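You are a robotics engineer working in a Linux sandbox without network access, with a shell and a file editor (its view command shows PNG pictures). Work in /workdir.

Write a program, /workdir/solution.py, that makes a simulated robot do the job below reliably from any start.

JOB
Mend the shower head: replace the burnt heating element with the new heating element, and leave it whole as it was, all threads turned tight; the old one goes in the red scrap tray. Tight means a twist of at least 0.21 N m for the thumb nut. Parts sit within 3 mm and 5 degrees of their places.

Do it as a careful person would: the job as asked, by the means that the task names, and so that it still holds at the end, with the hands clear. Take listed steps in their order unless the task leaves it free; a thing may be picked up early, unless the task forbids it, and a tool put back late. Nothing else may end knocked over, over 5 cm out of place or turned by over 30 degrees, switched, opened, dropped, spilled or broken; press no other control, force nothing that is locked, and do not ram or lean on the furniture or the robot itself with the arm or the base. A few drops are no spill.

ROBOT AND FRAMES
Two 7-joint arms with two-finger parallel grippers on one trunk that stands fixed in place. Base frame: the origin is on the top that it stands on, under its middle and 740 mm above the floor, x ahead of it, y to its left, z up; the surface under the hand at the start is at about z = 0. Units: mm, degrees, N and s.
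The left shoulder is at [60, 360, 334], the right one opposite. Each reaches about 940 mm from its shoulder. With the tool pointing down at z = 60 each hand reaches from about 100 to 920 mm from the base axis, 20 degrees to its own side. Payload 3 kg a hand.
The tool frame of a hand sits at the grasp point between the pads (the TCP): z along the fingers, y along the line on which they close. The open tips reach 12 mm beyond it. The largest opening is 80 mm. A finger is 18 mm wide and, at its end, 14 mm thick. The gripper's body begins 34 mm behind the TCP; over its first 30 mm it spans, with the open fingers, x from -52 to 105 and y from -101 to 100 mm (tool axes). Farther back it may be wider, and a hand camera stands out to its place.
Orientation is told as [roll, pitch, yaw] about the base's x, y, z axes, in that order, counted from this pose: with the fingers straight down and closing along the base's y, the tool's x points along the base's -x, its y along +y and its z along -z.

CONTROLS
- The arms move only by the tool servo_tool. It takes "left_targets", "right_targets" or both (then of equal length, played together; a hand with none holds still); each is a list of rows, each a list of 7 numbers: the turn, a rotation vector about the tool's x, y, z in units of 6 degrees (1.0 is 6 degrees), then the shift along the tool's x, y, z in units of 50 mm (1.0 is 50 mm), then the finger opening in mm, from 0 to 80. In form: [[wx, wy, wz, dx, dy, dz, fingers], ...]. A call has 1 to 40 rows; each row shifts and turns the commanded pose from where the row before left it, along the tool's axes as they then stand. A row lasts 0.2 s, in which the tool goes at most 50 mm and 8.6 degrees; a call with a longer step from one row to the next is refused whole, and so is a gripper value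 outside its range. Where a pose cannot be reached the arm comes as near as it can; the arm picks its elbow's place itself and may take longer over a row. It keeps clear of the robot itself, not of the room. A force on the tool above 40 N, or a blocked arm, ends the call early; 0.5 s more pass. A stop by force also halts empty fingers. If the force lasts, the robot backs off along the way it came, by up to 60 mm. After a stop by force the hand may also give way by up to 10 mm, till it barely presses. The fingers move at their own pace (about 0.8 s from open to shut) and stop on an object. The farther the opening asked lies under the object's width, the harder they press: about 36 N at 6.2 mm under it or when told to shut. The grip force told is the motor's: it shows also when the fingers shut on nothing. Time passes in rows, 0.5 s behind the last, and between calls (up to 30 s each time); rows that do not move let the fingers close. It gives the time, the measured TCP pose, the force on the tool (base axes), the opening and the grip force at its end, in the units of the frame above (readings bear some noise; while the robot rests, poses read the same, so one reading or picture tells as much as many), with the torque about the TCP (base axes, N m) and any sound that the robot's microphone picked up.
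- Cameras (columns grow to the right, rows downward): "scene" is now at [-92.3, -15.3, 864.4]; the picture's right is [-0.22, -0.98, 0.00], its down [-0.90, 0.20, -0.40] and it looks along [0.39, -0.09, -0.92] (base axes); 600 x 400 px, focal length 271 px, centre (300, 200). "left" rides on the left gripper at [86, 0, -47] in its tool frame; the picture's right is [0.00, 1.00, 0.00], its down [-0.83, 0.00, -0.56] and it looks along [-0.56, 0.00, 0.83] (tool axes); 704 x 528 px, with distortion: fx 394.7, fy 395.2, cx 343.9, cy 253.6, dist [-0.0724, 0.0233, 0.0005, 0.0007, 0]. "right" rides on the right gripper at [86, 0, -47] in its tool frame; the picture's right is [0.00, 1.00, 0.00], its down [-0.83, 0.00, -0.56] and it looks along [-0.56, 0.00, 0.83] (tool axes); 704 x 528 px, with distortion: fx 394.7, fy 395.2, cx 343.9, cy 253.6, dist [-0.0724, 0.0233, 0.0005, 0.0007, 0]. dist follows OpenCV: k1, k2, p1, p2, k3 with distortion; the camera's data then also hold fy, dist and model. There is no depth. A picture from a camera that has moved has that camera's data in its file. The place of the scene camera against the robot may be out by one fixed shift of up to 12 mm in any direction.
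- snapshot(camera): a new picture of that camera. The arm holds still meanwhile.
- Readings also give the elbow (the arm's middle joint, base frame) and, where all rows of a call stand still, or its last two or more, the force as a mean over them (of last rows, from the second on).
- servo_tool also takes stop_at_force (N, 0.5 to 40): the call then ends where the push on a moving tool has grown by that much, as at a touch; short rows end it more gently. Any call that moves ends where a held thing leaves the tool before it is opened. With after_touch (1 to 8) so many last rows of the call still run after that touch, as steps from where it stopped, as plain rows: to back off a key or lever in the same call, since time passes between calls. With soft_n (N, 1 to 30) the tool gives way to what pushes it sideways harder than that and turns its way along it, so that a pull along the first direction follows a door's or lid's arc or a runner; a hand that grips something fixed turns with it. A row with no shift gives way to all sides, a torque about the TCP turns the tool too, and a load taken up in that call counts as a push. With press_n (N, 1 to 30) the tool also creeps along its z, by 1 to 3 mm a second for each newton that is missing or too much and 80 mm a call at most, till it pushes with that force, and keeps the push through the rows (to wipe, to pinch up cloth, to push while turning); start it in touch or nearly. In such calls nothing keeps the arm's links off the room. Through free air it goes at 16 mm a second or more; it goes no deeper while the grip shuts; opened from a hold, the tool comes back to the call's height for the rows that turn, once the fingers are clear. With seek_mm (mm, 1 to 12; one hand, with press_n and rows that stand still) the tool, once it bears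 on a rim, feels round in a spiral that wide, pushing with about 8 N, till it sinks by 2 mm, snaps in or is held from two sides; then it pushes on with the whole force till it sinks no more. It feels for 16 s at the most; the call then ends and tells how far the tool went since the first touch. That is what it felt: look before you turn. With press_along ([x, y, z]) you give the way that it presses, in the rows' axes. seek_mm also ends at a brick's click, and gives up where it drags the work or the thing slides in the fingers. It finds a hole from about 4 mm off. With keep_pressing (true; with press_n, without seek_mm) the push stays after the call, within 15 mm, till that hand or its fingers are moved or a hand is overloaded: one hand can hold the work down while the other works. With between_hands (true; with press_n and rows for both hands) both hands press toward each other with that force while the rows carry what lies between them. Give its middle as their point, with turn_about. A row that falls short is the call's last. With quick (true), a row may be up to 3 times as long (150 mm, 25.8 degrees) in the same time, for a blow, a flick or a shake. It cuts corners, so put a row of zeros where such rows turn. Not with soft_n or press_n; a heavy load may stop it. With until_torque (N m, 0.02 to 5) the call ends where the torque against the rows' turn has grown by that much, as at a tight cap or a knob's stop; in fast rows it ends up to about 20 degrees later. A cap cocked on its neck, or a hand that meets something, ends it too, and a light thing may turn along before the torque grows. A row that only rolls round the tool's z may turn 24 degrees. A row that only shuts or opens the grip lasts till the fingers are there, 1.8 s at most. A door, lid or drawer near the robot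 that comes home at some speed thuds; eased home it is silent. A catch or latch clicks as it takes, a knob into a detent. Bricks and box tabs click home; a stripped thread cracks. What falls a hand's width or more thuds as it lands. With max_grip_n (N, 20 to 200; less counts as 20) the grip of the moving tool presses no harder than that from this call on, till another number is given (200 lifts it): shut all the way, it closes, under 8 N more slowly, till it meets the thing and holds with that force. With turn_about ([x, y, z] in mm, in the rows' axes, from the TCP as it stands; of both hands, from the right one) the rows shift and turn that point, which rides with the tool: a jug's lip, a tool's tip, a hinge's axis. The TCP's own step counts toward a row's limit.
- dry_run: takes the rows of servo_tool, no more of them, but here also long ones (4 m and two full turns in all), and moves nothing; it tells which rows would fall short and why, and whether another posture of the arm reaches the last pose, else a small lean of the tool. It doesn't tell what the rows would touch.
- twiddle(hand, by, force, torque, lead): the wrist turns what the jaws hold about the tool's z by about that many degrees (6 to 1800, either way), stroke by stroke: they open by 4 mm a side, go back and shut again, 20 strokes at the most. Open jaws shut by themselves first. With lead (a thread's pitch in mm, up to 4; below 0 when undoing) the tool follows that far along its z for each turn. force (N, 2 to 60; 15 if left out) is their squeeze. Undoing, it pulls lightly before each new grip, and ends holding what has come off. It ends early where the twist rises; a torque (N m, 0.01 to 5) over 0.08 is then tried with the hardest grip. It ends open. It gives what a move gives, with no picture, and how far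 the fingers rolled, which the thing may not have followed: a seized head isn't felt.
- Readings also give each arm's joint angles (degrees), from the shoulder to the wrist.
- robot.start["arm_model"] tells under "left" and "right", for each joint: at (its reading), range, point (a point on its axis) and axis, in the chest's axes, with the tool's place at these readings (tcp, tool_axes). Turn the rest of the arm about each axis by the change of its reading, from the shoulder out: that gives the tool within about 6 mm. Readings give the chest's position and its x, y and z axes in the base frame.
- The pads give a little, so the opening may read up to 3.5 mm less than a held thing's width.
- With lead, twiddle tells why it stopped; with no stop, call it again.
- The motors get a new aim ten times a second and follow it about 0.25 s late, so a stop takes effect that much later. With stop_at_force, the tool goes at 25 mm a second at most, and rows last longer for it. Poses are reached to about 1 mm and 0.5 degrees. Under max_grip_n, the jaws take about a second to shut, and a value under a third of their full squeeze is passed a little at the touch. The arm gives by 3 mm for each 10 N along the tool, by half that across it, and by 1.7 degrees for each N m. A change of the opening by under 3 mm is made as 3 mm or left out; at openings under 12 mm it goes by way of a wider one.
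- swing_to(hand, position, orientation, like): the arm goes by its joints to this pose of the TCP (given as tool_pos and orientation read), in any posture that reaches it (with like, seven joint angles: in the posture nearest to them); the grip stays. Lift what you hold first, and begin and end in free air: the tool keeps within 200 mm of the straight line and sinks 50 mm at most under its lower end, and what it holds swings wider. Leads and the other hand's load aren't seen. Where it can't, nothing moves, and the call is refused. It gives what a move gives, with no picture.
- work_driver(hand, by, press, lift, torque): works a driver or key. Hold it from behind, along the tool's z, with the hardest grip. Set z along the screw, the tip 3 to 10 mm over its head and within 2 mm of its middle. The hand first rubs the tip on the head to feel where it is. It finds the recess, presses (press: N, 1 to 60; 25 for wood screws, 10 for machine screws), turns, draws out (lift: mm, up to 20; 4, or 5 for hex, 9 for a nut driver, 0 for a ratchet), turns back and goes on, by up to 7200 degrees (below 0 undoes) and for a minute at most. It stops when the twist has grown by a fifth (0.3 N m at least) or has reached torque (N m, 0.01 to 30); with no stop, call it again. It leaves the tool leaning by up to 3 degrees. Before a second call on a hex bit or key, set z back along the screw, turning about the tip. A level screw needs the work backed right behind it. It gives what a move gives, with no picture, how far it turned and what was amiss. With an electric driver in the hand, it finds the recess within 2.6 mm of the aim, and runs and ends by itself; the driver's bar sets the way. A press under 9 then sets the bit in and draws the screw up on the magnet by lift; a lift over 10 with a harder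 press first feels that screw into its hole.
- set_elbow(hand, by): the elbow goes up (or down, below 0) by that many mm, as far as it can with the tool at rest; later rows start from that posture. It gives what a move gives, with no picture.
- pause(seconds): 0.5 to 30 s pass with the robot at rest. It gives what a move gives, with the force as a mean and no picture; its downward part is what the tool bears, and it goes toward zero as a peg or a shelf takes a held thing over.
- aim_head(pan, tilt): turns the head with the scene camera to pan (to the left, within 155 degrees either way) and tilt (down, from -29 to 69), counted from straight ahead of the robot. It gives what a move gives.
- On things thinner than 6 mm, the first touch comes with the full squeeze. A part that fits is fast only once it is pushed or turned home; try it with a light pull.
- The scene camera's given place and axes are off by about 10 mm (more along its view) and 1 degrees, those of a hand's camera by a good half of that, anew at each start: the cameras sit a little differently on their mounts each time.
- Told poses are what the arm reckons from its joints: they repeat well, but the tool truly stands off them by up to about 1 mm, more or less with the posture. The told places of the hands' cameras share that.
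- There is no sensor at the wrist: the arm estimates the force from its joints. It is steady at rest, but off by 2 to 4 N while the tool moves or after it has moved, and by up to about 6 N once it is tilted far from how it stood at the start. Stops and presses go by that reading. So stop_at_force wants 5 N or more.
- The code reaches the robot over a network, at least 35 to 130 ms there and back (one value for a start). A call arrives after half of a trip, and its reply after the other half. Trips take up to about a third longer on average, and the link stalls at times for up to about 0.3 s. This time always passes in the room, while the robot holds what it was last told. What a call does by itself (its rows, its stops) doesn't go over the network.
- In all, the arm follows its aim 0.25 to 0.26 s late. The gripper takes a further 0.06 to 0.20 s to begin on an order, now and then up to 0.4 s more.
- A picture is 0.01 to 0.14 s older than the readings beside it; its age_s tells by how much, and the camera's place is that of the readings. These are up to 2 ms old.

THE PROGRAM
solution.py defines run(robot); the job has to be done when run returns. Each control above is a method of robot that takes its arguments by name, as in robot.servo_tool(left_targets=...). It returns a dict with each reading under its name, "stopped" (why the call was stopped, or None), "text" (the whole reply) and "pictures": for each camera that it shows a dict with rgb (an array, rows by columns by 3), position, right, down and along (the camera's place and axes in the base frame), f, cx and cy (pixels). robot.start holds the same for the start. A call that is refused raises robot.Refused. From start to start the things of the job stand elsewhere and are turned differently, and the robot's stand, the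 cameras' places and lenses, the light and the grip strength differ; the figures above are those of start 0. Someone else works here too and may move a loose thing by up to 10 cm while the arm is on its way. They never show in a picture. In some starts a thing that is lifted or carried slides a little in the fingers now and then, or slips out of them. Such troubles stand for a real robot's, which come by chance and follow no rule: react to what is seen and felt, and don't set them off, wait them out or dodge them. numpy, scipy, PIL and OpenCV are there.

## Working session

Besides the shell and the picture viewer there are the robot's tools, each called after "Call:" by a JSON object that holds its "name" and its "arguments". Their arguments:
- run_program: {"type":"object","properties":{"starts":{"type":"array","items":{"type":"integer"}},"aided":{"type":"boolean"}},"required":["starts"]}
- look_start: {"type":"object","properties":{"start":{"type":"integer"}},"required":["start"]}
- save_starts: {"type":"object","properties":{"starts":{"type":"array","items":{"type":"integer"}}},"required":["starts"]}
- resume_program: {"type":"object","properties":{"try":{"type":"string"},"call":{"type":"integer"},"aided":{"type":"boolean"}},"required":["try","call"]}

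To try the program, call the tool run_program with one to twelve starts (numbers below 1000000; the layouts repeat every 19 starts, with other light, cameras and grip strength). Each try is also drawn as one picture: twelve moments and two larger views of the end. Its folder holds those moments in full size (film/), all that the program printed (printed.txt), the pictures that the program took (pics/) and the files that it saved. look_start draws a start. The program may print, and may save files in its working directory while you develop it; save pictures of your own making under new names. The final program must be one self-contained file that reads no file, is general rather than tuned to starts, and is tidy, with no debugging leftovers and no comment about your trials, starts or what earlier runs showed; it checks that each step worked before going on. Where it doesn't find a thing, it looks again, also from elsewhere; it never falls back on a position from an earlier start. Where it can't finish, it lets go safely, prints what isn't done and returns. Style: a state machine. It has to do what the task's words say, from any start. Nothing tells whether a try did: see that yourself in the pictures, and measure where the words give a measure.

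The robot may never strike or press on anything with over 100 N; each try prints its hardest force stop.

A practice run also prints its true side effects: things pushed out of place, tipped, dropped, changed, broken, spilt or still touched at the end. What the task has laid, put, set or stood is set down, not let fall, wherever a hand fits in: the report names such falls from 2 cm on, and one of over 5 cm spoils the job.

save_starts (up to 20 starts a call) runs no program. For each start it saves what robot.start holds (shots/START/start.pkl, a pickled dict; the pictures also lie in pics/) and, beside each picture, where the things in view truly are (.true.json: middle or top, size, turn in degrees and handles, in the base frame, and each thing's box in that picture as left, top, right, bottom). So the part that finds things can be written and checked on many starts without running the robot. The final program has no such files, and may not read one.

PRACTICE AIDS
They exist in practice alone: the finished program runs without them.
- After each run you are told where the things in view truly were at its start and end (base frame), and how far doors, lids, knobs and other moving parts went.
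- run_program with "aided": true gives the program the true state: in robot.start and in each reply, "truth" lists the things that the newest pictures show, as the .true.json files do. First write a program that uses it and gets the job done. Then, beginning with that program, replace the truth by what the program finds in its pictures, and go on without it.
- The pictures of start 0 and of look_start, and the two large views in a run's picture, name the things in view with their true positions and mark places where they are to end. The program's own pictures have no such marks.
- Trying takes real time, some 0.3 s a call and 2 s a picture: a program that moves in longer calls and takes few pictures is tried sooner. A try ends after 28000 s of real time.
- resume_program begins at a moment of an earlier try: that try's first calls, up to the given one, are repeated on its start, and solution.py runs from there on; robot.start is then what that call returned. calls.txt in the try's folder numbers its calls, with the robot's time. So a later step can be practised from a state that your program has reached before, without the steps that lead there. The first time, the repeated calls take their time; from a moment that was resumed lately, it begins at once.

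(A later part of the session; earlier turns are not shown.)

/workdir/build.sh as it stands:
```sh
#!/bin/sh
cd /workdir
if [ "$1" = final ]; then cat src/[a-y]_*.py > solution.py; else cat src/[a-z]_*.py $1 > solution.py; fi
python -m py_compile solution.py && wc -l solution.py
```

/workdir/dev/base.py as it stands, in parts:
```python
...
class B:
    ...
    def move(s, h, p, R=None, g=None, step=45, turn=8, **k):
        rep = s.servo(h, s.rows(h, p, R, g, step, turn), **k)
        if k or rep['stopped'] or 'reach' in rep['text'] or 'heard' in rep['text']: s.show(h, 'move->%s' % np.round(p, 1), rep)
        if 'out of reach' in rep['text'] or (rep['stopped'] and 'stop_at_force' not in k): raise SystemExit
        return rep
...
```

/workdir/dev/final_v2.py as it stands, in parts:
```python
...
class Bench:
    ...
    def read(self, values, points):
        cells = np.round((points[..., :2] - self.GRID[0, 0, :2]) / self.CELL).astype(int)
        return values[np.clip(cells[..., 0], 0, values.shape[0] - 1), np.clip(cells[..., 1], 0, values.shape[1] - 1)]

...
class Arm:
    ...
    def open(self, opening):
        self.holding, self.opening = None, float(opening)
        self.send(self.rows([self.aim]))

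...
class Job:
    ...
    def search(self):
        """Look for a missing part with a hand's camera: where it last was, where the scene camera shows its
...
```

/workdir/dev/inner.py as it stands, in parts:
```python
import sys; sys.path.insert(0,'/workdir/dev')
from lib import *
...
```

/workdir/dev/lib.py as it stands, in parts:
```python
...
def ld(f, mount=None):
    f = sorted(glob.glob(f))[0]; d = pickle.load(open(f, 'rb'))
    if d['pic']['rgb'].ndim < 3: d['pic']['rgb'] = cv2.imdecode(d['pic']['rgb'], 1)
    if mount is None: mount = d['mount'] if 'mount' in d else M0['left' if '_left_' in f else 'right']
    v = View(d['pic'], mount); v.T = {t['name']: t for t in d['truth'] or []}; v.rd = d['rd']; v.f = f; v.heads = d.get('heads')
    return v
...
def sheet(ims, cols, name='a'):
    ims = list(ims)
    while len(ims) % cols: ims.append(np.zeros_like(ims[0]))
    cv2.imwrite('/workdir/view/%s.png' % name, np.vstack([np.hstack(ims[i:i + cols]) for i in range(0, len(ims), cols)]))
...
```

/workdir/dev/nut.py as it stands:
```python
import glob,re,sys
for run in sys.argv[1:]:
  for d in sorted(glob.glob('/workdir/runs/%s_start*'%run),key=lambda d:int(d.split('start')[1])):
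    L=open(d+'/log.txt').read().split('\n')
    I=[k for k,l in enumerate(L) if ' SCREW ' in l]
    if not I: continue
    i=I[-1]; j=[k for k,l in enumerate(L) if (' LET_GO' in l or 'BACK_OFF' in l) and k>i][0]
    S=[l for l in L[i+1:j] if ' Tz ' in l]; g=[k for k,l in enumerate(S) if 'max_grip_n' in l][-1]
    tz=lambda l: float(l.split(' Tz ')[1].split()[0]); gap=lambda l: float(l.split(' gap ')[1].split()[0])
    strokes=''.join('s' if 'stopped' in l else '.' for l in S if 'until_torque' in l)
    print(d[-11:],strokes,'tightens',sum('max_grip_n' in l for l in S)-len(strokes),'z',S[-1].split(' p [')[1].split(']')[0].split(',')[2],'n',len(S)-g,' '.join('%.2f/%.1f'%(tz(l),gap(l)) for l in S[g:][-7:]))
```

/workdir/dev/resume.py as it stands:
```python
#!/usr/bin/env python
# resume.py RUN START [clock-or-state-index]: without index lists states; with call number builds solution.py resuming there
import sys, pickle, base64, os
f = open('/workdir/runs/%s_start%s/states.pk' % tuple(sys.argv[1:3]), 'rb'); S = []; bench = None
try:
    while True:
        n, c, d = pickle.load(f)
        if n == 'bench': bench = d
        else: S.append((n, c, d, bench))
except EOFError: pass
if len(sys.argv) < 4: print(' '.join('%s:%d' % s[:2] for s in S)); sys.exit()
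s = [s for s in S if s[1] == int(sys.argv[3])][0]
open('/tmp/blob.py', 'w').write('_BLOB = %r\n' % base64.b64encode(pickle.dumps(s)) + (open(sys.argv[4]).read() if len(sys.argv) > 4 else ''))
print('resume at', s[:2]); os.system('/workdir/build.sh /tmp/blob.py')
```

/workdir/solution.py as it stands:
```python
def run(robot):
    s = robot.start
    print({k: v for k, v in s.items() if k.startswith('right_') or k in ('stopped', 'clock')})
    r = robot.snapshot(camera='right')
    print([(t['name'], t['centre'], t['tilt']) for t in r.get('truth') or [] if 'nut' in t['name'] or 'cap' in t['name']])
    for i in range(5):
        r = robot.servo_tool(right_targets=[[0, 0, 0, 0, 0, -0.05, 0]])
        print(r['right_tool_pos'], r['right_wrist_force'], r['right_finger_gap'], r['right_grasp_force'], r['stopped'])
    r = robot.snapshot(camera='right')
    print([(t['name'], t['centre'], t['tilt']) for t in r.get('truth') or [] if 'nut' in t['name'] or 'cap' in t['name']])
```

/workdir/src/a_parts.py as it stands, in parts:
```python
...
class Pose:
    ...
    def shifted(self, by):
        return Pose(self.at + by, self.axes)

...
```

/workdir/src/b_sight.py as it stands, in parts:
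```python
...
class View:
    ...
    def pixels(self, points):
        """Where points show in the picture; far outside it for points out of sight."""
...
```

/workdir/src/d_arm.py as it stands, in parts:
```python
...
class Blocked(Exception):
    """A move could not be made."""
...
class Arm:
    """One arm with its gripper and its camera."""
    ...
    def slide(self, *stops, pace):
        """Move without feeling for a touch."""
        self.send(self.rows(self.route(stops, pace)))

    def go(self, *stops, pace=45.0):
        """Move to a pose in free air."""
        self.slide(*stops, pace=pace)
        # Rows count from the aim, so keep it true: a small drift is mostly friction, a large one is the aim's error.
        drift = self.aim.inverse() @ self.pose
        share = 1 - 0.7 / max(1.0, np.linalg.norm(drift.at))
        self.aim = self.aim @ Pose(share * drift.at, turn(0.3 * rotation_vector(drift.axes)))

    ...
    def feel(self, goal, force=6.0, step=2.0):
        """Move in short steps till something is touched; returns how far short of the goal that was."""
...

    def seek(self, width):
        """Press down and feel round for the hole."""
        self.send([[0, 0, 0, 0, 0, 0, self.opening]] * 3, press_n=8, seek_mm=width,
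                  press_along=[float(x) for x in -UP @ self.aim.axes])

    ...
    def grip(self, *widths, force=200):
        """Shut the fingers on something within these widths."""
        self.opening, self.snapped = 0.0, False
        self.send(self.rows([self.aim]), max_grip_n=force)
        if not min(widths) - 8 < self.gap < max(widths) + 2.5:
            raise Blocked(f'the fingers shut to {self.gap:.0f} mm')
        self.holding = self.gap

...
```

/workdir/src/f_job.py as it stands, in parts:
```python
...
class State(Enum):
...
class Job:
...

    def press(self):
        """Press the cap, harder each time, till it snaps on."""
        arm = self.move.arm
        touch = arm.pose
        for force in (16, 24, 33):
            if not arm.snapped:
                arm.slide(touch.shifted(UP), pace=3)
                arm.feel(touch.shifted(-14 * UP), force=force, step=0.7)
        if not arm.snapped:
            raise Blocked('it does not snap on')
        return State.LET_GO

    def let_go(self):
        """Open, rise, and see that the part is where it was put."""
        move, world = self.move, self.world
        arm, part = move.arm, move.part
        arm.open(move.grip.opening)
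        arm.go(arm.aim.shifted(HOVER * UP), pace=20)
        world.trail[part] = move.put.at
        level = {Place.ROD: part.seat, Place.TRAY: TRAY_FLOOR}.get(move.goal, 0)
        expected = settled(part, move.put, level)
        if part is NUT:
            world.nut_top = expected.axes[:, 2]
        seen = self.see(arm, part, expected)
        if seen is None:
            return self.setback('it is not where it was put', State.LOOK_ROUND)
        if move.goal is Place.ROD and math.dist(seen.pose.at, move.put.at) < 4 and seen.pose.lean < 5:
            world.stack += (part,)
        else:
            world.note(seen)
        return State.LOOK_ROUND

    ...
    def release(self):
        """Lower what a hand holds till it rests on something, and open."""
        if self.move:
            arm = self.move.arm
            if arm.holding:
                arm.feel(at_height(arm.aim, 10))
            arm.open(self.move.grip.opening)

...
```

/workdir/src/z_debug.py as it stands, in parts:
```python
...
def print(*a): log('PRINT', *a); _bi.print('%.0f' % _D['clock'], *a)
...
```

```bash
cd /workdir; ./build.sh final; cmp solution.py dev/final_v2.py && echo restored; python - <<'E'
import glob,re,collections
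C=collections.Counter()
for d in sorted(glob.glob('runs/0[5-8]*_start*')):
    try: L=open(d+'/log.txt').read().split('\n')
    except: continue
    for i,l in enumerate(L):
        if re.match(r'\s*[\d.]+ #\d+ PRESS',l):
            out=[];z0=re.search(r'p \[(.*?)\]',L[i-1]); 
            for m in L[i+1:]:
                if re.match(r'\s*[\d.]+ #\d+ [A-Z_]{3,} ',m): break
                if 'stop_at_force' in m:
                    out.append((re.search(r"force': (\d+)",m)[1],re.search(r'p \[(.*?)\]',m)[1].split(',')[2].strip(),re.search(r'F \[(.*?)\]',m)[1].split(',')[2].strip(),'stop' if 'stopped' in m else 'ran','snap' if 'snap' in m else ''))
            C[len(out)]+=1
            if len(out)>=2: print(d[5:],z0 and z0[1].split(',')[2],out)
print(C)
E
for s in 129 130 131 132 133 134 135 136 137 138 139 140; do echo -n "$s: "; tail -18 runs/083_start$s/calls.txt | awk '{if(NR>1) printf "%s%.1f ",substr($4,1,2),$2-t; t=$2}'; echo; done
```

```text
1662 solution.py
restored
058_start15  181.1 [('16', '181.0', '0.1', 'ran', ''), ('24', '179.9', '-0.3', 'ran', 'snap')]
059_start38  182.3 [('16', '182.5', '1.6', 'ran', ''), ('24', '181.1', '0.9', 'ran', 'snap')]
059_start39  181.2 [('16', '181.2', '1.4', 'ran', ''), ('24', '179.8', '2.1', 'ran', 'snap')]
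059_start40  180.1 [('16', '180.1', '1.1', 'ran', ''), ('24', '180.0', '5.3', 'ran', ''), ('33', '177.3', '0.6', 'stop', 'snap')]
059_start41  180.3 [('16', '180.5', '1.1', 'ran', ''), ('24', '180.4', '0.4', 'ran', ''), ('33', '176.8', '1.3', 'ran', 'snap')]
059_start42  181.0 [('16', '180.9', '-0.6', 'ran', ''), ('24', '179.3', '-1.2', 'ran', 'snap')]
059_start43  182.1 [('16', '182.3', '0.3', 'ran', ''), ('24', '180.7', '-0.7', 'ran', 'snap')]
059_start44  180.7 [('16', '180.8', '0.0', 'ran', ''), ('24', '179.4', '0.7', 'ran', 'snap')]
059_start45  180.4 [('16', '180.4', '4.0', 'ran', ''), ('24', '179.0', '0.7', 'ran', 'snap')]
059_start47  180.9 [('16', '181.0', '1.2', 'ran', ''), ('24', '179.6', '-0.8', 'ran', 'snap')]
059_start48  181.0 [('16', '181.3', '-0.3', 'ran', ''), ('24', '181.3', '0.9', 'ran', ''), ('33', '178.9', '0.7', 'ran', 'snap')]
061_start49  181.8 [('16', '181.7', '0.8', 'ran', ''), ('24', '181.5', '3.3', 'ran', ''), ('33', '179.2', '-3.5', 'ran', 'snap')]
061_start50  181.2 [('16', '181.3', '1.2', 'ran', ''), ('24', '181.1', '0.4', 'ran', ''), ('33', '179.8', '0.2', 'ran', 'snap')]
061_start51  181.8 [('16', '181.9', '1.5', 'ran', ''), ('24', '181.9', '2.1', 'ran', ''), ('33', '180.5', '0.8', 'ran', 'snap')]
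061_start52  182.3 [('16', '182.2', '1.4', 'ran', ''), ('24', '180.9', '1.4', 'ran', 'snap')]
061_start53  181.0 [('16', '181.0', '1.6', 'ran', ''), ('24', '181.0', '0.1', 'ran', ''), ('33', '177.5', '1.4', 'ran', 'snap')]
061_start54  181.8 [('16', '181.7', '1.7', 'ran', ''), ('24', '180.5', '1.1', 'ran', 'snap')]
061_start56  180.6 [('16', '180.5', '0.6', 'ran', ''), ('24', '180.2', '0.6', 'ran', ''), ('33', '177.3', '2.4', 'ran', 'snap')]
061_start58  181.1 [('16', '181.2', '2.2', 'ran', ''), ('24', '179.7', '0.8', 'ran', 'snap')]
061_start64  180.5 [('16', '180.8', '1.6', 'ran', ''), ('24', '179.4', '0.6', 'ran', 'snap')]
061_start68  181.6 [('16', '181.7', '-1.0', 'ran', ''), ('24', '180.5', '1.0', 'ran', 'snap')]
061_start71  179.9 [('16', '180.0', '0.6', 'ran', ''), ('24', '180.1', '1.6', 'ran', ''), ('33', '176.5', '-0.4', 'ran', 'snap')]
067_start54  181.1 [('16', '181.1', '-0.8', 'ran', ''), ('24', '180.1', '-0.5', 'ran', 'snap')]
068_start77  181.2 [('16', '181.1', '1.3', 'ran', ''), ('24', '181.2', '3.9', 'ran', ''), ('33', '178.7', '0.1', 'ran', 'snap')]
068_start79  181.4 [('16', '181.4', '1.4', 'ran', ''), ('24', '180.4', '1.5', 'ran', 'snap')]
068_start80  182.4 [('16', '182.2', '1.7', 'ran', ''), ('24', '182.2', '2.3', 'ran', ''), ('33', '180.4', '0.8', 'ran', 'snap')]
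068_start81  182.0 [('16', '182.1', '1.8', 'ran', ''), ('24', '181.0', '0.3', 'ran', 'snap')]
068_start82  181.4 [('16', '181.5', '-0.4', 'ran', ''), ('24', '180.5', '-1.9', 'ran', 'snap')]
068_start83  181.4 [('16', '181.2', '2.6', 'ran', ''), ('24', '180.0', '2.0', 'ran', 'snap')]
068_start84  180.2 [('16', '180.2', '2.1', 'ran', ''), ('24', '180.0', '2.8', 'ran', ''), ('33', '176.9', '0.6', 'ran', 'snap')]
068_start87  181.2 [('16', '181.0', '1.1', 'ran', ''), ('24', '180.9', '0.9', 'ran', ''), ('33', '179.8', '-0.3', 'ran', 'snap')]
069_start79  180.8 [('16', '180.7', '5.3', 'ran', ''), ('24', '179.5', '1.3', 'ran', 'snap')]
070_start88  182.1 [('16', '182.1', '1.8', 'ran', ''), ('24', '180.8', '-0.3', 'ran', 'snap')]
070_start90  181.9 [('16', '181.7', '0.7', 'ran', ''), ('24', '181.8', '2.1', 'ran', ''), ('33', '180.7', '0.6', 'ran', 'snap')]
070_start91  182.0 [('16', '182.0', '-0.4', 'ran', ''), ('24', '182.1', '0.0', 'ran', ''), ('33', '180.0', '-0.1', 'ran', 'snap')]
070_start92  181.6 [('16', '181.6', '-1.2', 'ran', ''), ('24', '180.3', '-3.2', 'ran', 'snap')]
070_start94  180.5 [('16', '180.6', '-0.6', 'ran', ''), ('24', '180.7', '-1.5', 'ran', ''), ('33', '177.3', '29.7', 'ran', 'snap')]
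070_start96  181.8 [('16', '181.8', '4.2', 'ran', ''), ('24', '180.4', '1.2', 'ran', 'snap')]
070_start97  182.6 [('16', '182.6', '3.2', 'ran', ''), ('24', '181.4', '1.0', 'ran', 'snap')]
070_start99  181.0 [('16', '181.3', '0.6', 'ran', ''), ('24', '181.2', '1.6', 'ran', ''), ('33', '177.3', '30.8', 'ran', 'snap')]
073_start100  181.2 [('16', '181.1', '0.7', 'ran', ''), ('24', '179.8', '-1.0', 'ran', 'snap')]
073_start101  181.2 [('16', '181.3', '1.6', 'ran', ''), ('24', '181.1', '3.1', 'ran', ''), ('33', '177.5', '26.5', 'ran', 'snap')]
073_start102  180.8 [('16', '180.8', '3.1', 'ran', ''), ('24', '179.6', '0.2', 'ran', 'snap')]
073_start104  181.6 [('16', '181.6', '-1.8', 'ran', ''), ('24', '180.1', '-1.2', 'ran', 'snap')]
073_start105  181.9 [('16', '181.8', '1.0', 'ran', ''), ('24', '180.5', '-1.7', 'ran', 'snap')]
073_start106  181.4 [('16', '181.3', '1.3', 'ran', ''), ('24', '180.3', '-3.0', 'ran', 'snap')]
073_start107  181.6 [('16', '181.4', '1.0', 'ran', ''), ('24', '181.4', '1.0', 'ran', ''), ('33', '178.1', '23.3', 'ran', 'snap')]
073_start96  180.9 [('16', '180.8', '3.4', 'ran', ''), ('24', '179.7', '1.0', 'ran', 'snap')]
073_start97  181.5 [('16', '181.7', '1.1', 'ran', ''), ('24', '180.1', '-1.8', 'ran', 'snap')]
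073_start98  180.8 [('16', '180.8', '5.7', 'ran', ''), ('24', '179.6', '2.5', 'ran', 'snap')]
079_start117  181.1 [('16', '181.2', '1.7', 'ran', ''), ('24', '179.8', '0.8', 'ran', 'snap')]
079_start118  181.5 [('16', '181.5', '-0.8', 'ran', ''), ('24', '181.5', '3.2', 'ran', ''), ('33', '180.4', '-0.2', 'ran', 'snap')]
079_start119  180.9 [('16', '181.1', '-0.4', 'ran', ''), ('24', '179.8', '0.8', 'ran', 'snap')]
079_start121  182.1 [('16', '181.9', '0.1', 'ran', ''), ('24', '182.0', '3.5', 'ran', ''), ('33', '180.4', '0.7', 'ran', 'snap')]
079_start122  181.4 [('16', '181.4', '0.9', 'ran', ''), ('24', '181.4', '-0.9', 'ran', ''), ('33', '180.4', '-0.6', 'ran', 'snap')]
079_start123  181.1 [('16', '181.0', '2.4', 'ran', ''), ('24', '179.6', '2.3', 'ran', 'snap')]
079_start127  181.6 [('16', '181.6', '1.9', 'ran', ''), ('24', '181.5', '2.1', 'ran', ''), ('33', '177.5', '30.8', 'ran', 'snap')]
079_start128  179.9 [('16', '179.8', '0.9', 'ran', ''), ('24', '179.4', '3.5', 'ran', ''), ('33', '177.3', '-2.4', 'ran', 'snap')]
080_start125  181.7 [('16', '181.7', '3.5', 'ran', ''), ('24', '180.5', '1.7', 'ran', 'snap')]
Counter({2: 35, 3: 24, 1: 14, 0: 3})
129: se1.8 se2.8 se2.2 se1.4 se2.0 se6.4 se1.4 se1.3 se1.3 se3.0 se0.9 se1.8 sn0.1 dr1.0 se4.2 sw0.8 sn0.1 
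130: se2.1 se2.6 se1.4 se1.2 se1.4 se2.6 se0.8 se3.7 se1.5 se4.8 se1.2 se1.8 sn0.2 dr0.9 se3.6 sw0.9 sn0.1 
131: se4.5 se1.7 se1.2 se1.8 se2.8 se3.0 se1.4 se3.1 se1.4 se2.7 se1.2 se1.8 sn0.0 dr1.8 se3.2 sw1.0 sn0.1 
132: se1.9 se2.8 se2.8 se1.3 se2.0 se3.1 se1.4 se1.1 se1.4 se2.6 se1.0 se1.8 sn0.0 dr1.1 se3.3 sw0.8 sn0.1 
133: se2.8 se2.0 se1.4 se2.8 se1.4 se3.0 se0.7 se3.4 se1.4 se5.0 se1.0 se1.9 sn0.0 dr1.0 se3.6 sw1.0 sn0.1 
134: se4.5 se1.8 se1.2 se1.8 se2.8 se2.4 se1.4 se3.0 se1.4 se2.9 se1.2 se1.8 sn0.1 dr0.9 se4.0 sw0.9 sn0.1 
135: se2.2 se1.4 se2.2 se4.8 se1.4 se1.4 se1.6 se3.0 se1.4 se3.7 se1.0 se1.8 sn0.1 dr1.0 se3.8 sw0.9 sn0.1 
136: se2.9 se2.2 se1.4 se3.1 se1.5 se2.9 se1.4 se3.5 se1.4 se5.2 se1.2 se1.8 sn0.1 dr1.1 se3.8 sw0.9 sn0.1 
137: se1.3 se1.9 se2.8 se2.9 se1.5 se3.0 se1.5 se2.7 se1.5 se3.4 se1.0 se1.8 sn0.2 dr1.3 se3.3 sw0.8 sn0.2 
138: se2.2 se1.5 se2.0 se2.9 se1.4 se1.3 se1.4 se2.7 se1.4 se3.6 se1.2 se1.8 sn0.1 dr1.1 se3.8 sw0.9 sn0.1 
139: se2.8 se2.2 se1.4 se3.1 se1.4 se2.9 se0.7 se3.7 se0.7 se5.0 se1.6 se1.8 sn0.1 dr1.7 se4.2 sw0.8 sn0.1 
140: se2.8 se3.2 se1.4 se3.1 se1.4 se3.1 se1.5 se3.7 se1.4 se4.5 se1.0 se1.8 sn0.1 dr0.9 se4.1 sw0.8 sn0.1 
```

```bash
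cd /workdir; python - <<'E'
import glob,re,collections
rows=[]
for d in sorted(glob.glob('runs/0[5-8]*_start*')):
    try: L=open(d+'/log.txt').read().split('\n')
    except: continue
    I=[i for i,l in enumerate(L) if re.match(r'\s*[\d.]+ #\d+ CARRY end cap',l)]
    if not I or float(L[I[0]].split()[0])>150: continue
    i=I[0]; P=lambda l: float(re.search(r'p \[(.*?)\]',l)[1].split(',')[2]); F=lambda l: float(re.search(r'F \[(.*?)\]',l)[1].split(',')[2])
    try:
        j=next(k for k in range(i,len(L)) if re.match(r'\s*[\d.]+ #\d+ (LET_GO|BACK_OFF)',L[k]))
        k=max(k for k in range(i,j) if ' p [' in L[k])
        rows.append((round(P(L[k])-(P(L[i-1])-180),1),d[5:],P(L[i-1]),P(L[i+1]),F(L[i+1]),L[j].split()[2],L[i+1].split(' gap ')[1][:50]))
    except Exception as e: print(d,e)
rows.sort()
print(len(rows),[r[0] for r in rows])
for r in rows[-12:]: print(r)
print(sorted(r[4] for r in rows)[:6])
E
```

```text
83 [13.5, 13.5, 13.6, 13.6, 13.7, 13.7, 13.7, 13.8, 13.8, 13.8, 13.8, 13.8, 13.8, 13.8, 13.8, 13.9, 13.9, 13.9, 13.9, 13.9, 13.9, 13.9, 13.9, 13.9, 13.9, 13.9, 14.0, 14.0, 14.0, 14.0, 14.0, 14.0, 14.0, 14.0, 14.0, 14.0, 14.0, 14.0, 14.0, 14.0, 14.0, 14.1, 14.1, 14.1, 14.1, 14.1, 14.1, 14.1, 14.1, 14.1, 14.1, 14.1, 14.1, 14.1, 14.1, 14.1, 14.2, 14.2, 14.2, 14.2, 14.2, 14.2, 14.2, 14.2, 14.2, 14.3, 14.3, 14.3, 14.3, 14.3, 14.3, 14.4, 14.4, 14.4, 14.4, 14.4, 14.5, 14.5, 14.5, 15.3, 24.3, 30.1, 43.7]
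(14.4, '058_start16', 179.8, 192.1, 1.7, 'LET_GO', '18.6 heard: pop')
(14.4, '059_start43', 180.7, 192.0, -0.5, 'LET_GO', '18.6 heard: pop')
(14.4, '061_start56', 180.0, 192.0, -1.9, 'LET_GO', '19.1 heard: pop')
(14.4, '068_start84', 180.3, 192.0, 0.0, 'LET_GO', '19.0 heard: pop')
(14.4, '073_start96', 180.3, 192.6, -0.6, 'LET_GO', '18.6 heard: pop')
(14.5, '059_start42', 180.4, 192.7, -1.9, 'LET_GO', '19.0 heard: pop')
(14.5, '079_start120', 180.4, 192.5, -1.7, 'LET_GO', '18.8 heard: pop')
(14.5, '079_start125', 179.8, 191.4, 0.6, 'LET_GO', '18.5 heard: pop')
(15.3, '079_start121', 180.4, 192.3, -0.4, 'LET_GO', '18.5 heard: pop')
(24.3, '079_start117', 180.0, 191.7, -1.3, 'LET_GO', '18.7 heard: pop')
(30.1, '061_start71', 179.7, 191.8, -0.2, 'BACK_OFF', '18.8 heard: pop')
(43.7, '079_start124', 180.3, 192.0, 0.6, 'BACK_OFF', '18.8 heard: pop')
[-3.3, -2.8, -2.7, -2.7, -2.5, -2.5]
```

```bash
cd /workdir; cp -r src src_v3_backup 2>/dev/null; python - <<'E'
p='src/f_job.py'; s=open(p).read()
old=s[s.index("    def press(self):"):s.index("    def let_go(self):")]
new='''    def press(self):
        """Press the cap till it snaps on: between the fingers and, as it can slide there, then with their tips."""
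        arm = self.move.arm
        arm.push(16, 24, 33)
        if not arm.snapped:
            arm.open(self.move.grip.opening)
            arm.go(self.move.release.shifted(28 * UP), pace=10)
            arm.open(0)
            arm.feel(self.move.release.shifted(10 * UP))
            arm.push(24, 30, 36)
        if not arm.snapped:
            raise Blocked('it does not snap on')
        return State.LET_GO

'''
s=s.replace(old,new); open(p,'w').write(s)
p='src/d_arm.py'; s=open(p).read()
old="    def seek(self, width):"
new='''    def push(self, *forces):
        """Press down from a touch with one force after another, till a snap is heard; then ease off."""
        touch = self.pose
        for force in forces:
            if not self.snapped:
                self.slide(touch.shifted(UP), pace=3)
                self.feel(touch.shifted(-14 * UP), force=force, step=0.7)
        self.slide(self.pose, pace=4)

    def seek(self, width):'''
s=s.replace(old,new); open(p,'w').write(s)
E
cat > dev/p_tips.py <<'E'
_push = Arm.push
def _weak(self, *forces): _push(self, *((8,) if forces[0] == 16 else forces))
Arm.push = _weak
E
python dev/resume.py 079 127 | tr ' ' '\n' | grep -E "press|fit" | tail -3; python dev/resume.py 079 128 | tr ' ' '\n' | grep -E "press|fit" | tail -3
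```

```text
fit:655
fit:735
press:740
fit:320
fit:391
press:396
```

```bash
cd /workdir; python dev/resume.py 079 128 396 dev/p_tips.py
```

```text
1781 solution.py
resume at ('press', 396)
```

Call:
{"name": "resume_program", "arguments": {"try": "079_start128", "call": 396, "aided": true}}

```text
start 128: the program ran to its end; ended at 802 s after 19 calls; force stops 0; side effects: none; picture: runs/085_start128/film.png
truly, at the start (base frame, mm): heating element middle [144.0, -50.0, 21.0], turned 17.0 degrees; spray head middle [270.0, -10.0, 120.0], turned -90.0 degrees; thumb nut middle [270.0, -10.0, 158.0], turned -90.0 degrees; end cap middle [270.0, -10.0, 175.0], turned -90.0 degrees; scrap top [320.0, -310.0, 4.0], turned -90.0 degrees; putty tin middle [640.0, -530.0, 146.0], turned -90.0 degrees; shower leaflet middle [598.0, -4.0, 133.0], turned -93.0 degrees; red scrap tray middle [320.0, -310.0, 14.0], turned -90.0 degrees
truly, at the end (base frame, mm): spray head middle [270.0, -10.0, 120.0], turned -89.0 degrees; thumb nut middle [270.0, -10.0, 158.0], turned 97.0 degrees; end cap middle [270.0, -10.0, 175.0], turned 26.0 degrees; burnt heating element middle [315.0, -311.0, 25.0], turned -139.0 degrees; scrap top [320.0, -310.0, 4.0], turned -90.0 degrees
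802 The shower head is mended, and the burnt element lies in the scrap tray.
```

```bash
cd /workdir; ls runs | tail -1; dev/lg 085 128 0 2000 230
```

```text
085_start128
 0.0 #396 PRESS end cap
 774.3 #397 r 4 p [269.1,-11.0,180.7] o [-0.1,0.2,59.2] F [1.3,1.4,1.0] Tz 0.14 gap 19.0 
 776.0 #398 r 22 {'saf': 8} p [269.4,-10.8,179.8] o [-0.1,0.2,59.2] F [0.4,1.6,1.4] Tz 0.17 gap 19.0 
 776.8 #399 r 1 p [269.4,-10.8,179.8] o [-0.1,0.2,59.2] F [0.4,1.5,1.0] Tz 0.18 gap 19.0 
 777.7 #400 r 1 p [269.4,-10.8,179.7] o [-0.1,0.2,59.2] F [0.5,1.6,1.2] Tz 0.18 gap 36.9 
 779.3 #401 r 5 p [268.5,-10.8,207.5] o [-0.1,0.3,59.2] F [-0.9,-0.3,-0.1] Tz 0.05 gap 36.9 
 780.5 #402 r 1 p [268.5,-10.8,207.5] o [-0.1,0.3,59.2] F [-1.0,-0.2,-0.1] Tz 0.04 gap 0.0 
 782.5 #403 r 9 {'saf': 6.0} p [268.4,-10.3,197.7] o [0.0,0.3,59.2] F [-0.1,-0.8,0.4] Tz 0.04 gap 0.0 
 783.8 #404 r 4 p [268.4,-10.2,198.9] o [-0.1,0.2,59.2] F [-0.1,-1.1,-0.2] Tz 0.02 gap 0.0 
 787.3 #405 r 22 {'saf': 24} p [268.6,-9.6,197.6] o [-0.2,0.0,59.2] F [-0.6,-0.7,2.2] Tz -0.02 gap 0.0 
 788.7 #406 r 4 p [268.3,-10.4,198.6] o [-0.2,0.0,59.2] F [-0.4,-0.3,-0.1] Tz -0.04 gap 0.0 
 793.1 #407 r 22 {'saf': 30} p [268.8,-10.3,196.5] o [-0.3,-0.1,59.2] F [0.1,-0.6,0.6] Tz 0.06 gap 0.0 heard: snap
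 793.9 #408 r 1 p [268.8,-10.2,196.9] o [-0.3,-0.2,59.2] F [0.2,-0.7,0.6] Tz 0.07 gap 0.0 
 793.9 #408 LET_GO end cap
 795.0 #409 r 1 p [268.8,-10.1,196.9] o [-0.3,-0.2,59.2] F [0.1,-0.7,0.6] Tz 0.06 gap 36.9 
 796.8 #410 r 6 p [268.5,-10.4,271.2] o [-0.3,-0.2,59.2] F [-0.5,0.1,-0.9] Tz 0.0 gap 36.9 
 796.8 #411 best end cap [268.6 -10.5 174.5] lean 0 1.07 | [267.5 -12.3 177.5] lean 0 0.88 TRUE [270.0,-10.0,175.0] foot 166.0 tilt 0
 796.8 #411 LOOK_ROUND end cap
 800.9 #413 r 14 p [378.8,-360.4,540.8] o [0.3,-0.2,0.1] F [0.9,0.8,1.0] Tz 0.03 gap 80.1 
 801.7 #414 swing r [380.1,-360.2,539.6] [-0.1,-40.5,0.0,125.1,0.2,95.4,-0.3] 
 801.7 #415 CHOOSE 
 801.7 #415 FINISH 
 801.7 #415 PRINT The shower head is mended,and the burnt element lies in the scrap tray.
```

```bash
cd /workdir; ./build.sh; df -h /workdir | tail -1
```

```text
1777 solution.py
/dev/vda        252G   12G   70G  14% /
```

Call:
{"name": "run_program", "arguments": {"starts": [141,142,143,144,145,146,147,148,149,150,151,152], "aided": true}}

```text
start 141: the program ran to its end; ended at 885 s after 517 calls; force stops 0; side effects: none; picture: runs/086_start141/film.png
truly, at the start (base frame, mm): heating element middle [428.0, 202.0, 21.0], turned 119.0 degrees; spray head middle [270.0, -60.0, 120.0], turned -90.0 degrees; thumb nut middle [270.0, -60.0, 158.0], turned -90.0 degrees; end cap middle [270.0, -60.0, 175.0], turned -90.0 degrees; scrap top [320.0, -360.0, 4.0], turned -90.0 degrees; putty tin middle [640.0, -580.0, 146.0], turned -90.0 degrees; shower leaflet middle [573.0, -92.0, 133.0], turned -91.0 degrees; washer tin middle [640.0, 400.0, 159.0], turned -90.0 degrees; red scrap tray middle [320.0, -360.0, 14.0], turned -90.0 degrees
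truly, at the end (base frame, mm): filter screen middle [270.0, -61.0, 126.0], turned -86.0 degrees; spray head middle [270.0, -59.0, 120.0], turned -103.0 degrees; thumb nut middle [270.0, -60.0, 158.0], turned -32.0 degrees; end cap middle [270.0, -60.0, 175.0], turned -91.0 degrees; burnt heating element middle [320.0, -354.0, 25.0], turned -155.0 degrees; scrap top [320.0, -360.0, 4.0], turned -90.0 degrees
566 spray head: the fingers shut to 0 mm
885 The shower head is mended, and the burnt element lies in the scrap tray.

start 142: the program ran to its end; ended at 948 s after 510 calls; force stops 0; side effects: none; picture: runs/086_start142/film.png
truly, at the start (base frame, mm): heating element middle [319.0, 299.0, 21.0], turned 25.0 degrees; spray head middle [220.0, 40.0, 120.0], turned -90.0 degrees; thumb nut middle [220.0, 40.0, 158.0], turned -90.0 degrees; end cap middle [220.0, 40.0, 175.0], turned -90.0 degrees; scrap top [270.0, -260.0, 4.0], turned -90.0 degrees; shower leaflet middle [529.0, 11.0, 133.0], turned -92.0 degrees; washer tin middle [590.0, 500.0, 159.0], turned -90.0 degrees; putty tin middle [590.0, -480.0, 146.0], turned -90.0 degrees
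truly, at the end (base frame, mm): spray head middle [221.0, 40.0, 120.0], turned -87.0 degrees; thumb nut middle [220.0, 40.0, 158.0], turned 4.0 degrees; end cap middle [220.0, 40.0, 175.0], turned -82.0 degrees; burnt heating element middle [267.0, -268.0, 25.0], turned 22.0 degrees; scrap top [270.0, -260.0, 4.0], turned -90.0 degrees
474 heating chamber with its seal ring: the ring has shifted
948 The shower head is mended, and the burnt element lies in the scrap tray.

start 143: the program ran to its end; ended at 746 s after 393 calls; force stops 0; side effects: none; picture: runs/086_start143/film.png
truly, at the start (base frame, mm): heating element middle [333.0, 197.0, 21.0], turned -104.0 degrees; spray head middle [270.0, 40.0, 120.0], turned -90.0 degrees; thumb nut middle [270.0, 40.0, 158.0], turned -90.0 degrees; end cap middle [270.0, 40.0, 175.0], turned -90.0 degrees; scrap top [320.0, -260.0, 4.0], turned -90.0 degrees; washer tin middle [640.0, 500.0, 159.0], turned -90.0 degrees; shower leaflet middle [608.0, 37.0, 133.0], turned -84.0 degrees; putty tin middle [640.0, -480.0, 146.0], turned -90.0 degrees; red scrap tray middle [320.0, -260.0, 14.0], turned -90.0 degrees; grease tin middle [640.0, 630.0, 139.0], turned -90.0 degrees
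truly, at the end (base frame, mm): spray head middle [270.0, 41.0, 120.0], turned -99.0 degrees; thumb nut middle [270.0, 40.0, 158.0], turned 103.0 degrees; end cap middle [270.0, 40.0, 175.0], turned -80.0 degrees; burnt heating element middle [312.0, -254.0, 25.0], turned -131.0 degrees; scrap top [320.0, -260.0, 4.0], turned -90.0 degrees
746 The shower head is mended, and the burnt element lies in the scrap tray.

start 144: the program ran to its end; ended at 868 s after 470 calls; force stops 0; side effects: none; picture: runs/086_start144/film.png
truly, at the start (base frame, mm): heating element middle [84.0, 156.0, 21.0], turned -111.0 degrees; spray head middle [220.0, 140.0, 120.0], turned -90.0 degrees; thumb nut middle [220.0, 140.0, 158.0], turned -90.0 degrees; end cap middle [220.0, 140.0, 175.0], turned -90.0 degrees; scrap top [270.0, -160.0, 4.0], turned -90.0 degrees; shower leaflet middle [501.0, 130.0, 133.0], turned -97.0 degrees; washer tin middle [590.0, 600.0, 159.0], turned -90.0 degrees
truly, at the end (base frame, mm): spray head middle [219.0, 140.0, 120.0], turned -89.0 degrees; thumb nut middle [220.0, 140.0, 158.0], turned -9.0 degrees; end cap middle [220.0, 140.0, 175.0], turned 165.0 degrees; burnt heating element middle [262.0, -161.0, 25.0], turned -68.0 degrees; scrap top [270.0, -160.0, 4.0], turned -90.0 degrees; putty tin middle [590.0, -380.0, 146.0], turned -90.0 degrees
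867 The shower head is mended, and the burnt element lies in the scrap tray.

start 145: the program ran to its end; ended at 818 s after 418 calls; force stops 0; side effects: none; picture: runs/086_start145/film.png
truly, at the start (base frame, mm): heating element middle [96.0, 147.0, 21.0], turned -9.0 degrees; spray head middle [270.0, -210.0, 120.0], turned -90.0 degrees; thumb nut middle [270.0, -210.0, 158.0], turned -90.0 degrees; end cap middle [270.0, -210.0, 175.0], turned -90.0 degrees; scrap top [320.0, -510.0, 4.0], turned -90.0 degrees; shower leaflet middle [590.0, -189.0, 133.0], turned -100.0 degrees; washer tin middle [640.0, 250.0, 159.0], turned -90.0 degrees; red scrap tray middle [320.0, -510.0, 14.0], turned -90.0 degrees
truly, at the end (base frame, mm): spray head middle [270.0, -210.0, 120.0], turned -82.0 degrees; thumb nut middle [270.0, -210.0, 158.0], turned 0.0 degrees; end cap middle [270.0, -210.0, 175.0], turned -90.0 degrees; burnt heating element middle [316.0, -506.0, 25.0], turned -155.0 degrees; scrap top [320.0, -510.0, 4.0], turned -90.0 degrees
818 The shower head is mended, and the burnt element lies in the scrap tray.

start 146: the program ran to its end; ended at 885 s after 458 calls; force stops 0; side effects: none; picture: runs/086_start146/film.png
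truly, at the start (base frame, mm): heating element middle [384.0, 290.0, 21.0], turned -13.0 degrees; spray head middle [270.0, -10.0, 120.0], turned -90.0 degrees; thumb nut middle [270.0, -10.0, 158.0], turned -90.0 degrees; end cap middle [270.0, -10.0, 175.0], turned -90.0 degrees; scrap top [320.0, -310.0, 4.0], turned -90.0 degrees; putty tin middle [640.0, -530.0, 146.0], turned -90.0 degrees; washer tin middle [640.0, 450.0, 159.0], turned -90.0 degrees; shower leaflet middle [560.0, -9.0, 133.0], turned -92.0 degrees
truly, at the end (base frame, mm): spray head middle [270.0, -11.0, 120.0], turned -83.0 degrees; thumb nut middle [270.0, -10.0, 158.0], turned -65.0 degrees; end cap middle [270.0, -10.0, 175.0], turned -100.0 degrees; burnt heating element middle [308.0, -301.0, 25.0], turned -172.0 degrees; scrap top [320.0, -310.0, 4.0], turned -90.0 degrees
433 new heating element: it slipped out of the fingers
885 The shower head is mended, and the burnt element lies in the scrap tray.

start 147: the program ran to its end; ended at 897 s after 505 calls; force stops 0; side effects: none; picture: runs/086_start147/film.png
truly, at the start (base frame, mm): heating element middle [144.0, -50.0, 21.0], turned 17.0 degrees; spray head middle [270.0, -10.0, 120.0], turned -90.0 degrees; thumb nut middle [270.0, -10.0, 158.0], turned -90.0 degrees; end cap middle [270.0, -10.0, 175.0], turned -90.0 degrees; scrap top [320.0, -310.0, 4.0], turned -90.0 degrees; shower leaflet middle [598.0, -4.0, 133.0], turned -93.0 degrees; putty tin middle [640.0, -530.0, 146.0], turned -90.0 degrees; red scrap tray middle [320.0, -310.0, 14.0], turned -90.0 degrees; washer tin middle [640.0, 450.0, 159.0], turned -90.0 degrees
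truly, at the end (base frame, mm): spray head middle [270.0, -10.0, 120.0], turned -99.0 degrees; thumb nut middle [270.0, -10.0, 158.0], turned -67.0 degrees; end cap middle [270.0, -10.0, 175.0], turned -90.0 degrees; burnt heating element middle [315.0, -309.0, 25.0], turned -144.0 degrees; scrap top [320.0, -310.0, 4.0], turned -90.0 degrees
654 thumb nut: the fingers shut to 0 mm
896 The shower head is mended, and the burnt element lies in the scrap tray.

start 148: the program ran to its end; ended at 789 s after 419 calls; force stops 0; side effects: none; picture: runs/086_start148/film.png
truly, at the start (base frame, mm): heating element middle [137.0, 157.0, 21.0], turned -158.0 degrees; spray head middle [270.0, -110.0, 120.0], turned -90.0 degrees; thumb nut middle [270.0, -110.0, 158.0], turned -90.0 degrees; end cap middle [270.0, -110.0, 175.0], turned -90.0 degrees; scrap top [320.0, -410.0, 4.0], turned -90.0 degrees; shower leaflet middle [549.0, -91.0, 133.0], turned -93.0 degrees; red scrap tray middle [320.0, -410.0, 14.0], turned -90.0 degrees
truly, at the end (base frame, mm): spray head middle [270.0, -110.0, 120.0], turned -89.0 degrees; thumb nut middle [270.0, -110.0, 158.0], turned 5.0 degrees; end cap middle [270.0, -110.0, 175.0], turned -89.0 degrees; burnt heating element middle [315.0, -403.0, 25.0], turned -155.0 degrees; scrap top [320.0, -410.0, 4.0], turned -90.0 degrees
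788 The shower head is mended, and the burnt element lies in the scrap tray.

start 149: the program ran to its end; ended at 790 s after 403 calls; force stops 0; side effects: none; picture: runs/086_start149/film.png
truly, at the start (base frame, mm): heating element middle [296.0, 148.0, 21.0], turned 115.0 degrees; spray head middle [220.0, -10.0, 120.0], turned -90.0 degrees; thumb nut middle [220.0, -10.0, 158.0], turned -90.0 degrees; end cap middle [220.0, -10.0, 175.0], turned -90.0 degrees; scrap top [270.0, -310.0, 4.0], turned -90.0 degrees; putty tin middle [590.0, -530.0, 146.0], turned -90.0 degrees; shower leaflet middle [575.0, -4.0, 133.0], turned -86.0 degrees; washer tin middle [590.0, 450.0, 159.0], turned -90.0 degrees
truly, at the end (base frame, mm): spray head middle [220.0, -10.0, 120.0], turned -89.0 degrees; thumb nut middle [220.0, -10.0, 158.0], turned 65.0 degrees; end cap middle [220.0, -10.0, 175.0], turned -88.0 degrees; burnt heating element middle [263.0, -310.0, 25.0], turned 4.0 degrees; scrap top [270.0, -310.0, 4.0], turned -90.0 degrees; washer tin middle [590.0, 450.0, 159.0], turned -90.0 degrees
789 The shower head is mended, and the burnt element lies in the scrap tray.

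start 150: the program ran to its end; ended at 871 s after 462 calls; force stops 0; side effects: none; picture: runs/086_start150/film.png
truly, at the start (base frame, mm): heating element middle [190.0, 199.0, 21.0], turned 161.0 degrees; spray head middle [270.0, 40.0, 120.0], turned -90.0 degrees; thumb nut middle [270.0, 40.0, 158.0], turned -90.0 degrees; end cap middle [270.0, 40.0, 175.0], turned -90.0 degrees; scrap top [320.0, -260.0, 4.0], turned -90.0 degrees; shower leaflet middle [563.0, 42.0, 133.0], turned -92.0 degrees; washer tin middle [640.0, 500.0, 159.0], turned -90.0 degrees; putty tin middle [640.0, -480.0, 146.0], turned -90.0 degrees; red scrap tray middle [320.0, -260.0, 14.0], turned -90.0 degrees
truly, at the end (base frame, mm): spray head middle [270.0, 40.0, 120.0], turned -79.0 degrees; thumb nut middle [270.0, 40.0, 158.0], turned 82.0 degrees; end cap middle [270.0, 40.0, 175.0], turned -35.0 degrees; burnt heating element middle [315.0, -274.0, 25.0], turned -151.0 degrees; scrap top [320.0, -260.0, 4.0], turned -90.0 degrees
403 new heating element: it slipped out of the fingers
443 new heating element: it slipped out of the fingers
871 The shower head is mended, and the burnt element lies in the scrap tray.

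start 151: the program ran to its end; ended at 891 s after 472 calls; force stops 0; side effects: none; picture: runs/086_start151/film.png
truly, at the start (base frame, mm): heating element middle [205.0, 195.0, 21.0], turned -19.0 degrees; spray head middle [270.0, -10.0, 120.0], turned -90.0 degrees; thumb nut middle [270.0, -10.0, 158.0], turned -90.0 degrees; end cap middle [270.0, -10.0, 175.0], turned -90.0 degrees; scrap top [320.0, -310.0, 4.0], turned -90.0 degrees; shower leaflet middle [556.0, 8.0, 133.0], turned -85.0 degrees; putty tin middle [640.0, -530.0, 146.0], turned -90.0 degrees; washer tin middle [640.0, 450.0, 159.0], turned -90.0 degrees
truly, at the end (base frame, mm): spray head middle [271.0, -10.0, 120.0], turned -98.0 degrees; thumb nut middle [270.0, -10.0, 158.0], turned 50.0 degrees; end cap middle [270.0, -10.0, 175.0], turned -99.0 degrees; burnt heating element middle [311.0, -301.0, 25.0], turned -147.0 degrees; scrap top [320.0, -310.0, 4.0], turned -90.0 degrees
337 heating chamber with its seal ring: it slipped out of the fingers
891 The shower head is mended, and the burnt element lies in the scrap tray.

start 152: the program ran to its end; ended at 980 s after 553 calls; force stops 0; side effects: none; picture: runs/086_start152/film.png
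truly, at the start (base frame, mm): heating element middle [227.0, 206.0, 21.0], turned -1.0 degrees; spray head middle [270.0, 40.0, 120.0], turned -90.0 degrees; thumb nut middle [270.0, 40.0, 158.0], turned -90.0 degrees; end cap middle [270.0, 40.0, 175.0], turned -90.0 degrees; scrap top [320.0, -260.0, 4.0], turned -90.0 degrees; washer tin middle [640.0, 500.0, 159.0], turned -90.0 degrees; shower leaflet middle [619.0, 53.0, 133.0], turned -91.0 degrees
truly, at the end (base frame, mm): spray head middle [270.0, 39.0, 120.0], turned -98.0 degrees; thumb nut middle [270.0, 40.0, 158.0], turned 82.0 degrees; end cap middle [270.0, 40.0, 175.0], turned -88.0 degrees; burnt heating element middle [315.0, -251.0, 25.0], turned -139.0 degrees; scrap top [320.0, -260.0, 4.0], turned -90.0 degrees
455 heating chamber with its seal ring: it slipped out of the fingers
572 seal ring: the fingers shut to 29 mm
695 spray head: the fingers shut to 0 mm
768 thumb nut: it slipped out of the fingers
980 The shower head is mended, and the burnt element lies in the scrap tray.
```

```bash
cd /workdir; python dev/audit.py 086 | cut -c1-220
```

```text
086_start141 62/0 (off 0.7) 62/0 ring109/0 118/0 88/0 Tz0.27 152/0 snap 166/0 
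       spray head: the fingers shut to 0 mm 566.1  [GRASP] at [452.2, -521.4, 64.4] ->  [475.0, -586.0, 32.0] foot 0.0 tilt 0
086_start142 62/0 (off 2.2) 0/0 ring47/0 62/0 109/0 118/0 88/0 Tz0.27 152/0 snap 166/0 
       heating chamber with its seal ring: the ring has shifted 474.5  [CHECK_RING] at [220.7, 40.4, 227.3] ->  [309.0, -102.0, 24.0] foot 0.0 tilt 0
086_start143 62/0 (off 1.4) 62/0 ring109/0 118/0 88/0 Tz0.26 152/0 snap 166/0
086_start144 62/0 (off 0.7) 62/0 ring109/0 118/0 88/0 Tz0.36 152/0 snap 166/0
086_start145 62/0 (off 0.3) 62/0 ring109/0 118/0 88/0 Tz0.51 152/0 snap 166/0
086_start146 62/0 (off 1.7) 62/0 ring109/0 118/0 88/0 Tz0.16 152/0 snap 166/0 
       new heating element: it slipped out of the fingers 432.6  [CARRY] at [382.7, 288.9, 150.7] ->  [355.0, 250.0, 16.0] foot -7.0 tilt 90
086_start147 62/0 (off 1.6) 62/0 ring109/0 118/0 88/0 Tz0.37 152/0 snap 166/0 
       thumb nut: the fingers shut to 0 mm 653.7  [GRASP] at [269.6, 159.4, 14.1] ->  [202.0, 150.0, 6.0] foot 0.0 tilt 0
086_start148 62/0 (off 1.2) 62/0 ring109/0 118/0 88/0 Tz0.39 152/0 snap 166/0
086_start149 62/0 (off 0.3) 62/0 ring109/0 118/0 88/0 Tz0.42 152/0 snap 166/0
086_start150 62/180 (off 0.7) 62/0 ring109/0 118/0 88/0 Tz0.17 152/0 snap 166/0 
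       new heating element: it slipped out of the fingers 403.1  [CARRY] at [190.2, 198.5, 151.5] ->  [181.0, 140.0, 16.0] foot -7.0 tilt 90 
       new heating element: it slipped out of the fingers 442.8  [CARRY] at [179.1, 139.4, 164.3] ->  [165.0, 229.0, 16.0] foot -7.0 tilt 90
086_start151 62/0 (off 0.3) 62/0 ring109/0 118/0 88/0 Tz0.32 152/0 snap 166/0 
       heating chamber with its seal ring: it slipped out of the f 337.2  [CARRY] at [270.5, -8.9, 191.5] ->  [270.0, -10.0, 86.0] foot 62.0 tilt 0
086_start152 62/0 62/0 109/0 118/0 88/0 Tz0.16 152/0 snap 166/0 
       heating chamber with its seal ring: it slipped out of the f 454.8  [CARRY] at [393.1, -79.2, 176.7] ->  [398.0, -115.0, 52.0] foot 47.0 tilt 0 
       seal ring: the fingers shut to 29 mm 572.3  [GRASP] at [231.6, 199.0, 16.9] ->  [229.0, 197.0, 5.0] foot 0.0 tilt 0 
       spray head: the fingers shut to 0 mm 694.9  [GRASP] at [171.3, -139.3, 64.9] ->  [234.0, -111.0, 32.0] foot 0.0 tilt 0 
       thumb nut: it slipped out of the fingers 768.2  [CARRY] at [431.0, 260.6, 78.8] ->  [431.0, 265.0, 6.0] foot 0.0 tilt 0
```

```bash
cd /workdir; python dev/nut.py 086 | cut -c1-200; ls runs/086_start150 | grep -i "new-heating"; python - <<'E'
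import sys; sys.path.insert(0,'/workdir/dev')
from lib import *
ims=[]
for f in sorted(glob.glob('/workdir/runs/086_start150/my*new-heating*.pkl'))+sorted(glob.glob('/workdir/runs/086_start146/my*new-heating*.pkl')):
    if 'scene' in f: continue
    v=ld(f); t=v.T.get('heating element')
    if not t: continue
    c=v.pixels(np.array(t['centre'],float)); r=36*v.focal[0]/np.linalg.norm(np.array(t['centre'])-v.camera.at); size=240; k=size/2/r
    im=cv2.rotate(cv2.warpAffine(np.ascontiguousarray(v.rgb[:,:,::-1]),np.array([[k,0,size/2-k*c[0]],[0,k,size/2-k*c[1]]]),(size,size),flags=cv2.INTER_CUBIC),cv2.ROTATE_180)
    cv2.putText(im,'%s %s tilt %s'%(f.split('start')[1][:3],os.path.basename(f)[2:5],t['tilt']),(3,14),0,.5,(255,255,0)); ims.append(im)
sheet(ims[:15],5)
print(len(ims))
E
```

```text
86_start141 ..s.s.ss tightens 4 z  166.9 n 11 -0.34/30.3 -0.37/30.0 -0.44/29.4 0.22/29.4 0.31/29.7 0.37/30.0 0.27/30.6
86_start142 s.......s tightens 2 z  167.5 n 5 0.31/29.3 0.51/29.3 0.47/29.9 0.14/30.2 0.27/30.7
86_start143 ........s tightens 1 z  167.8 n 4 0.19/29.4 0.49/30.0 0.40/30.3 0.26/30.9
86_start144 ........s tightens 1 z  167.0 n 9 -0.06/30.4 -0.07/30.0 -0.26/29.3 0.42/29.3 0.39/29.7 0.33/30.2 0.36/30.6
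86_start145 ........s tightens 1 z  167.0 n 4 0.15/29.4 0.47/29.9 0.33/30.4 0.51/30.6
86_start146 ........s tightens 1 z  167.0 n 9 0.09/30.1 -0.18/29.5 0.14/29.2 0.35/29.5 0.41/30.1 0.38/30.4 0.16/30.9
86_start147 ....s.s.s tightens 3 z  165.5 n 9 0.10/30.6 -0.10/30.1 -0.14/29.5 0.39/29.3 0.59/29.7 0.57/30.1 0.37/30.6
86_start148 ........s tightens 1 z  167.6 n 5 0.08/29.8 0.42/30.0 0.59/30.5 0.36/30.7 0.39/31.2
86_start149 ........s tightens 1 z  166.8 n 14 -0.09/29.8 -0.25/29.3 0.33/29.3 0.40/29.8 0.29/30.2 0.45/30.5 0.42/31.0
86_start150 ........s tightens 1 z  167.6 n 11 0.10/30.3 -0.18/29.7 0.10/29.4 0.43/29.4 0.47/29.7 0.37/30.3 0.17/30.6
86_start151 ........s tightens 1 z  167.1 n 16 -0.13/30.1 -0.16/29.4 0.37/29.4 0.49/29.8 0.53/30.1 0.50/30.4 0.32/31.0
86_start152 .......ss tightens 2 z  167.0 n 12 -0.30/29.7 -0.33/29.4 0.31/29.4 0.44/29.7 0.14/30.2 0.30/30.5 0.16/31.1
my023_right_approach_new-heating-element.pkl
my027_right_approach_new-heating-element.pkl
my031_right_approach_new-heating-element.pkl
my032_right_let_go_new-heating-element.pkl
my034_right_approach_new-heating-element.pkl
my035_right_let_go_new-heating-element.pkl
11
```

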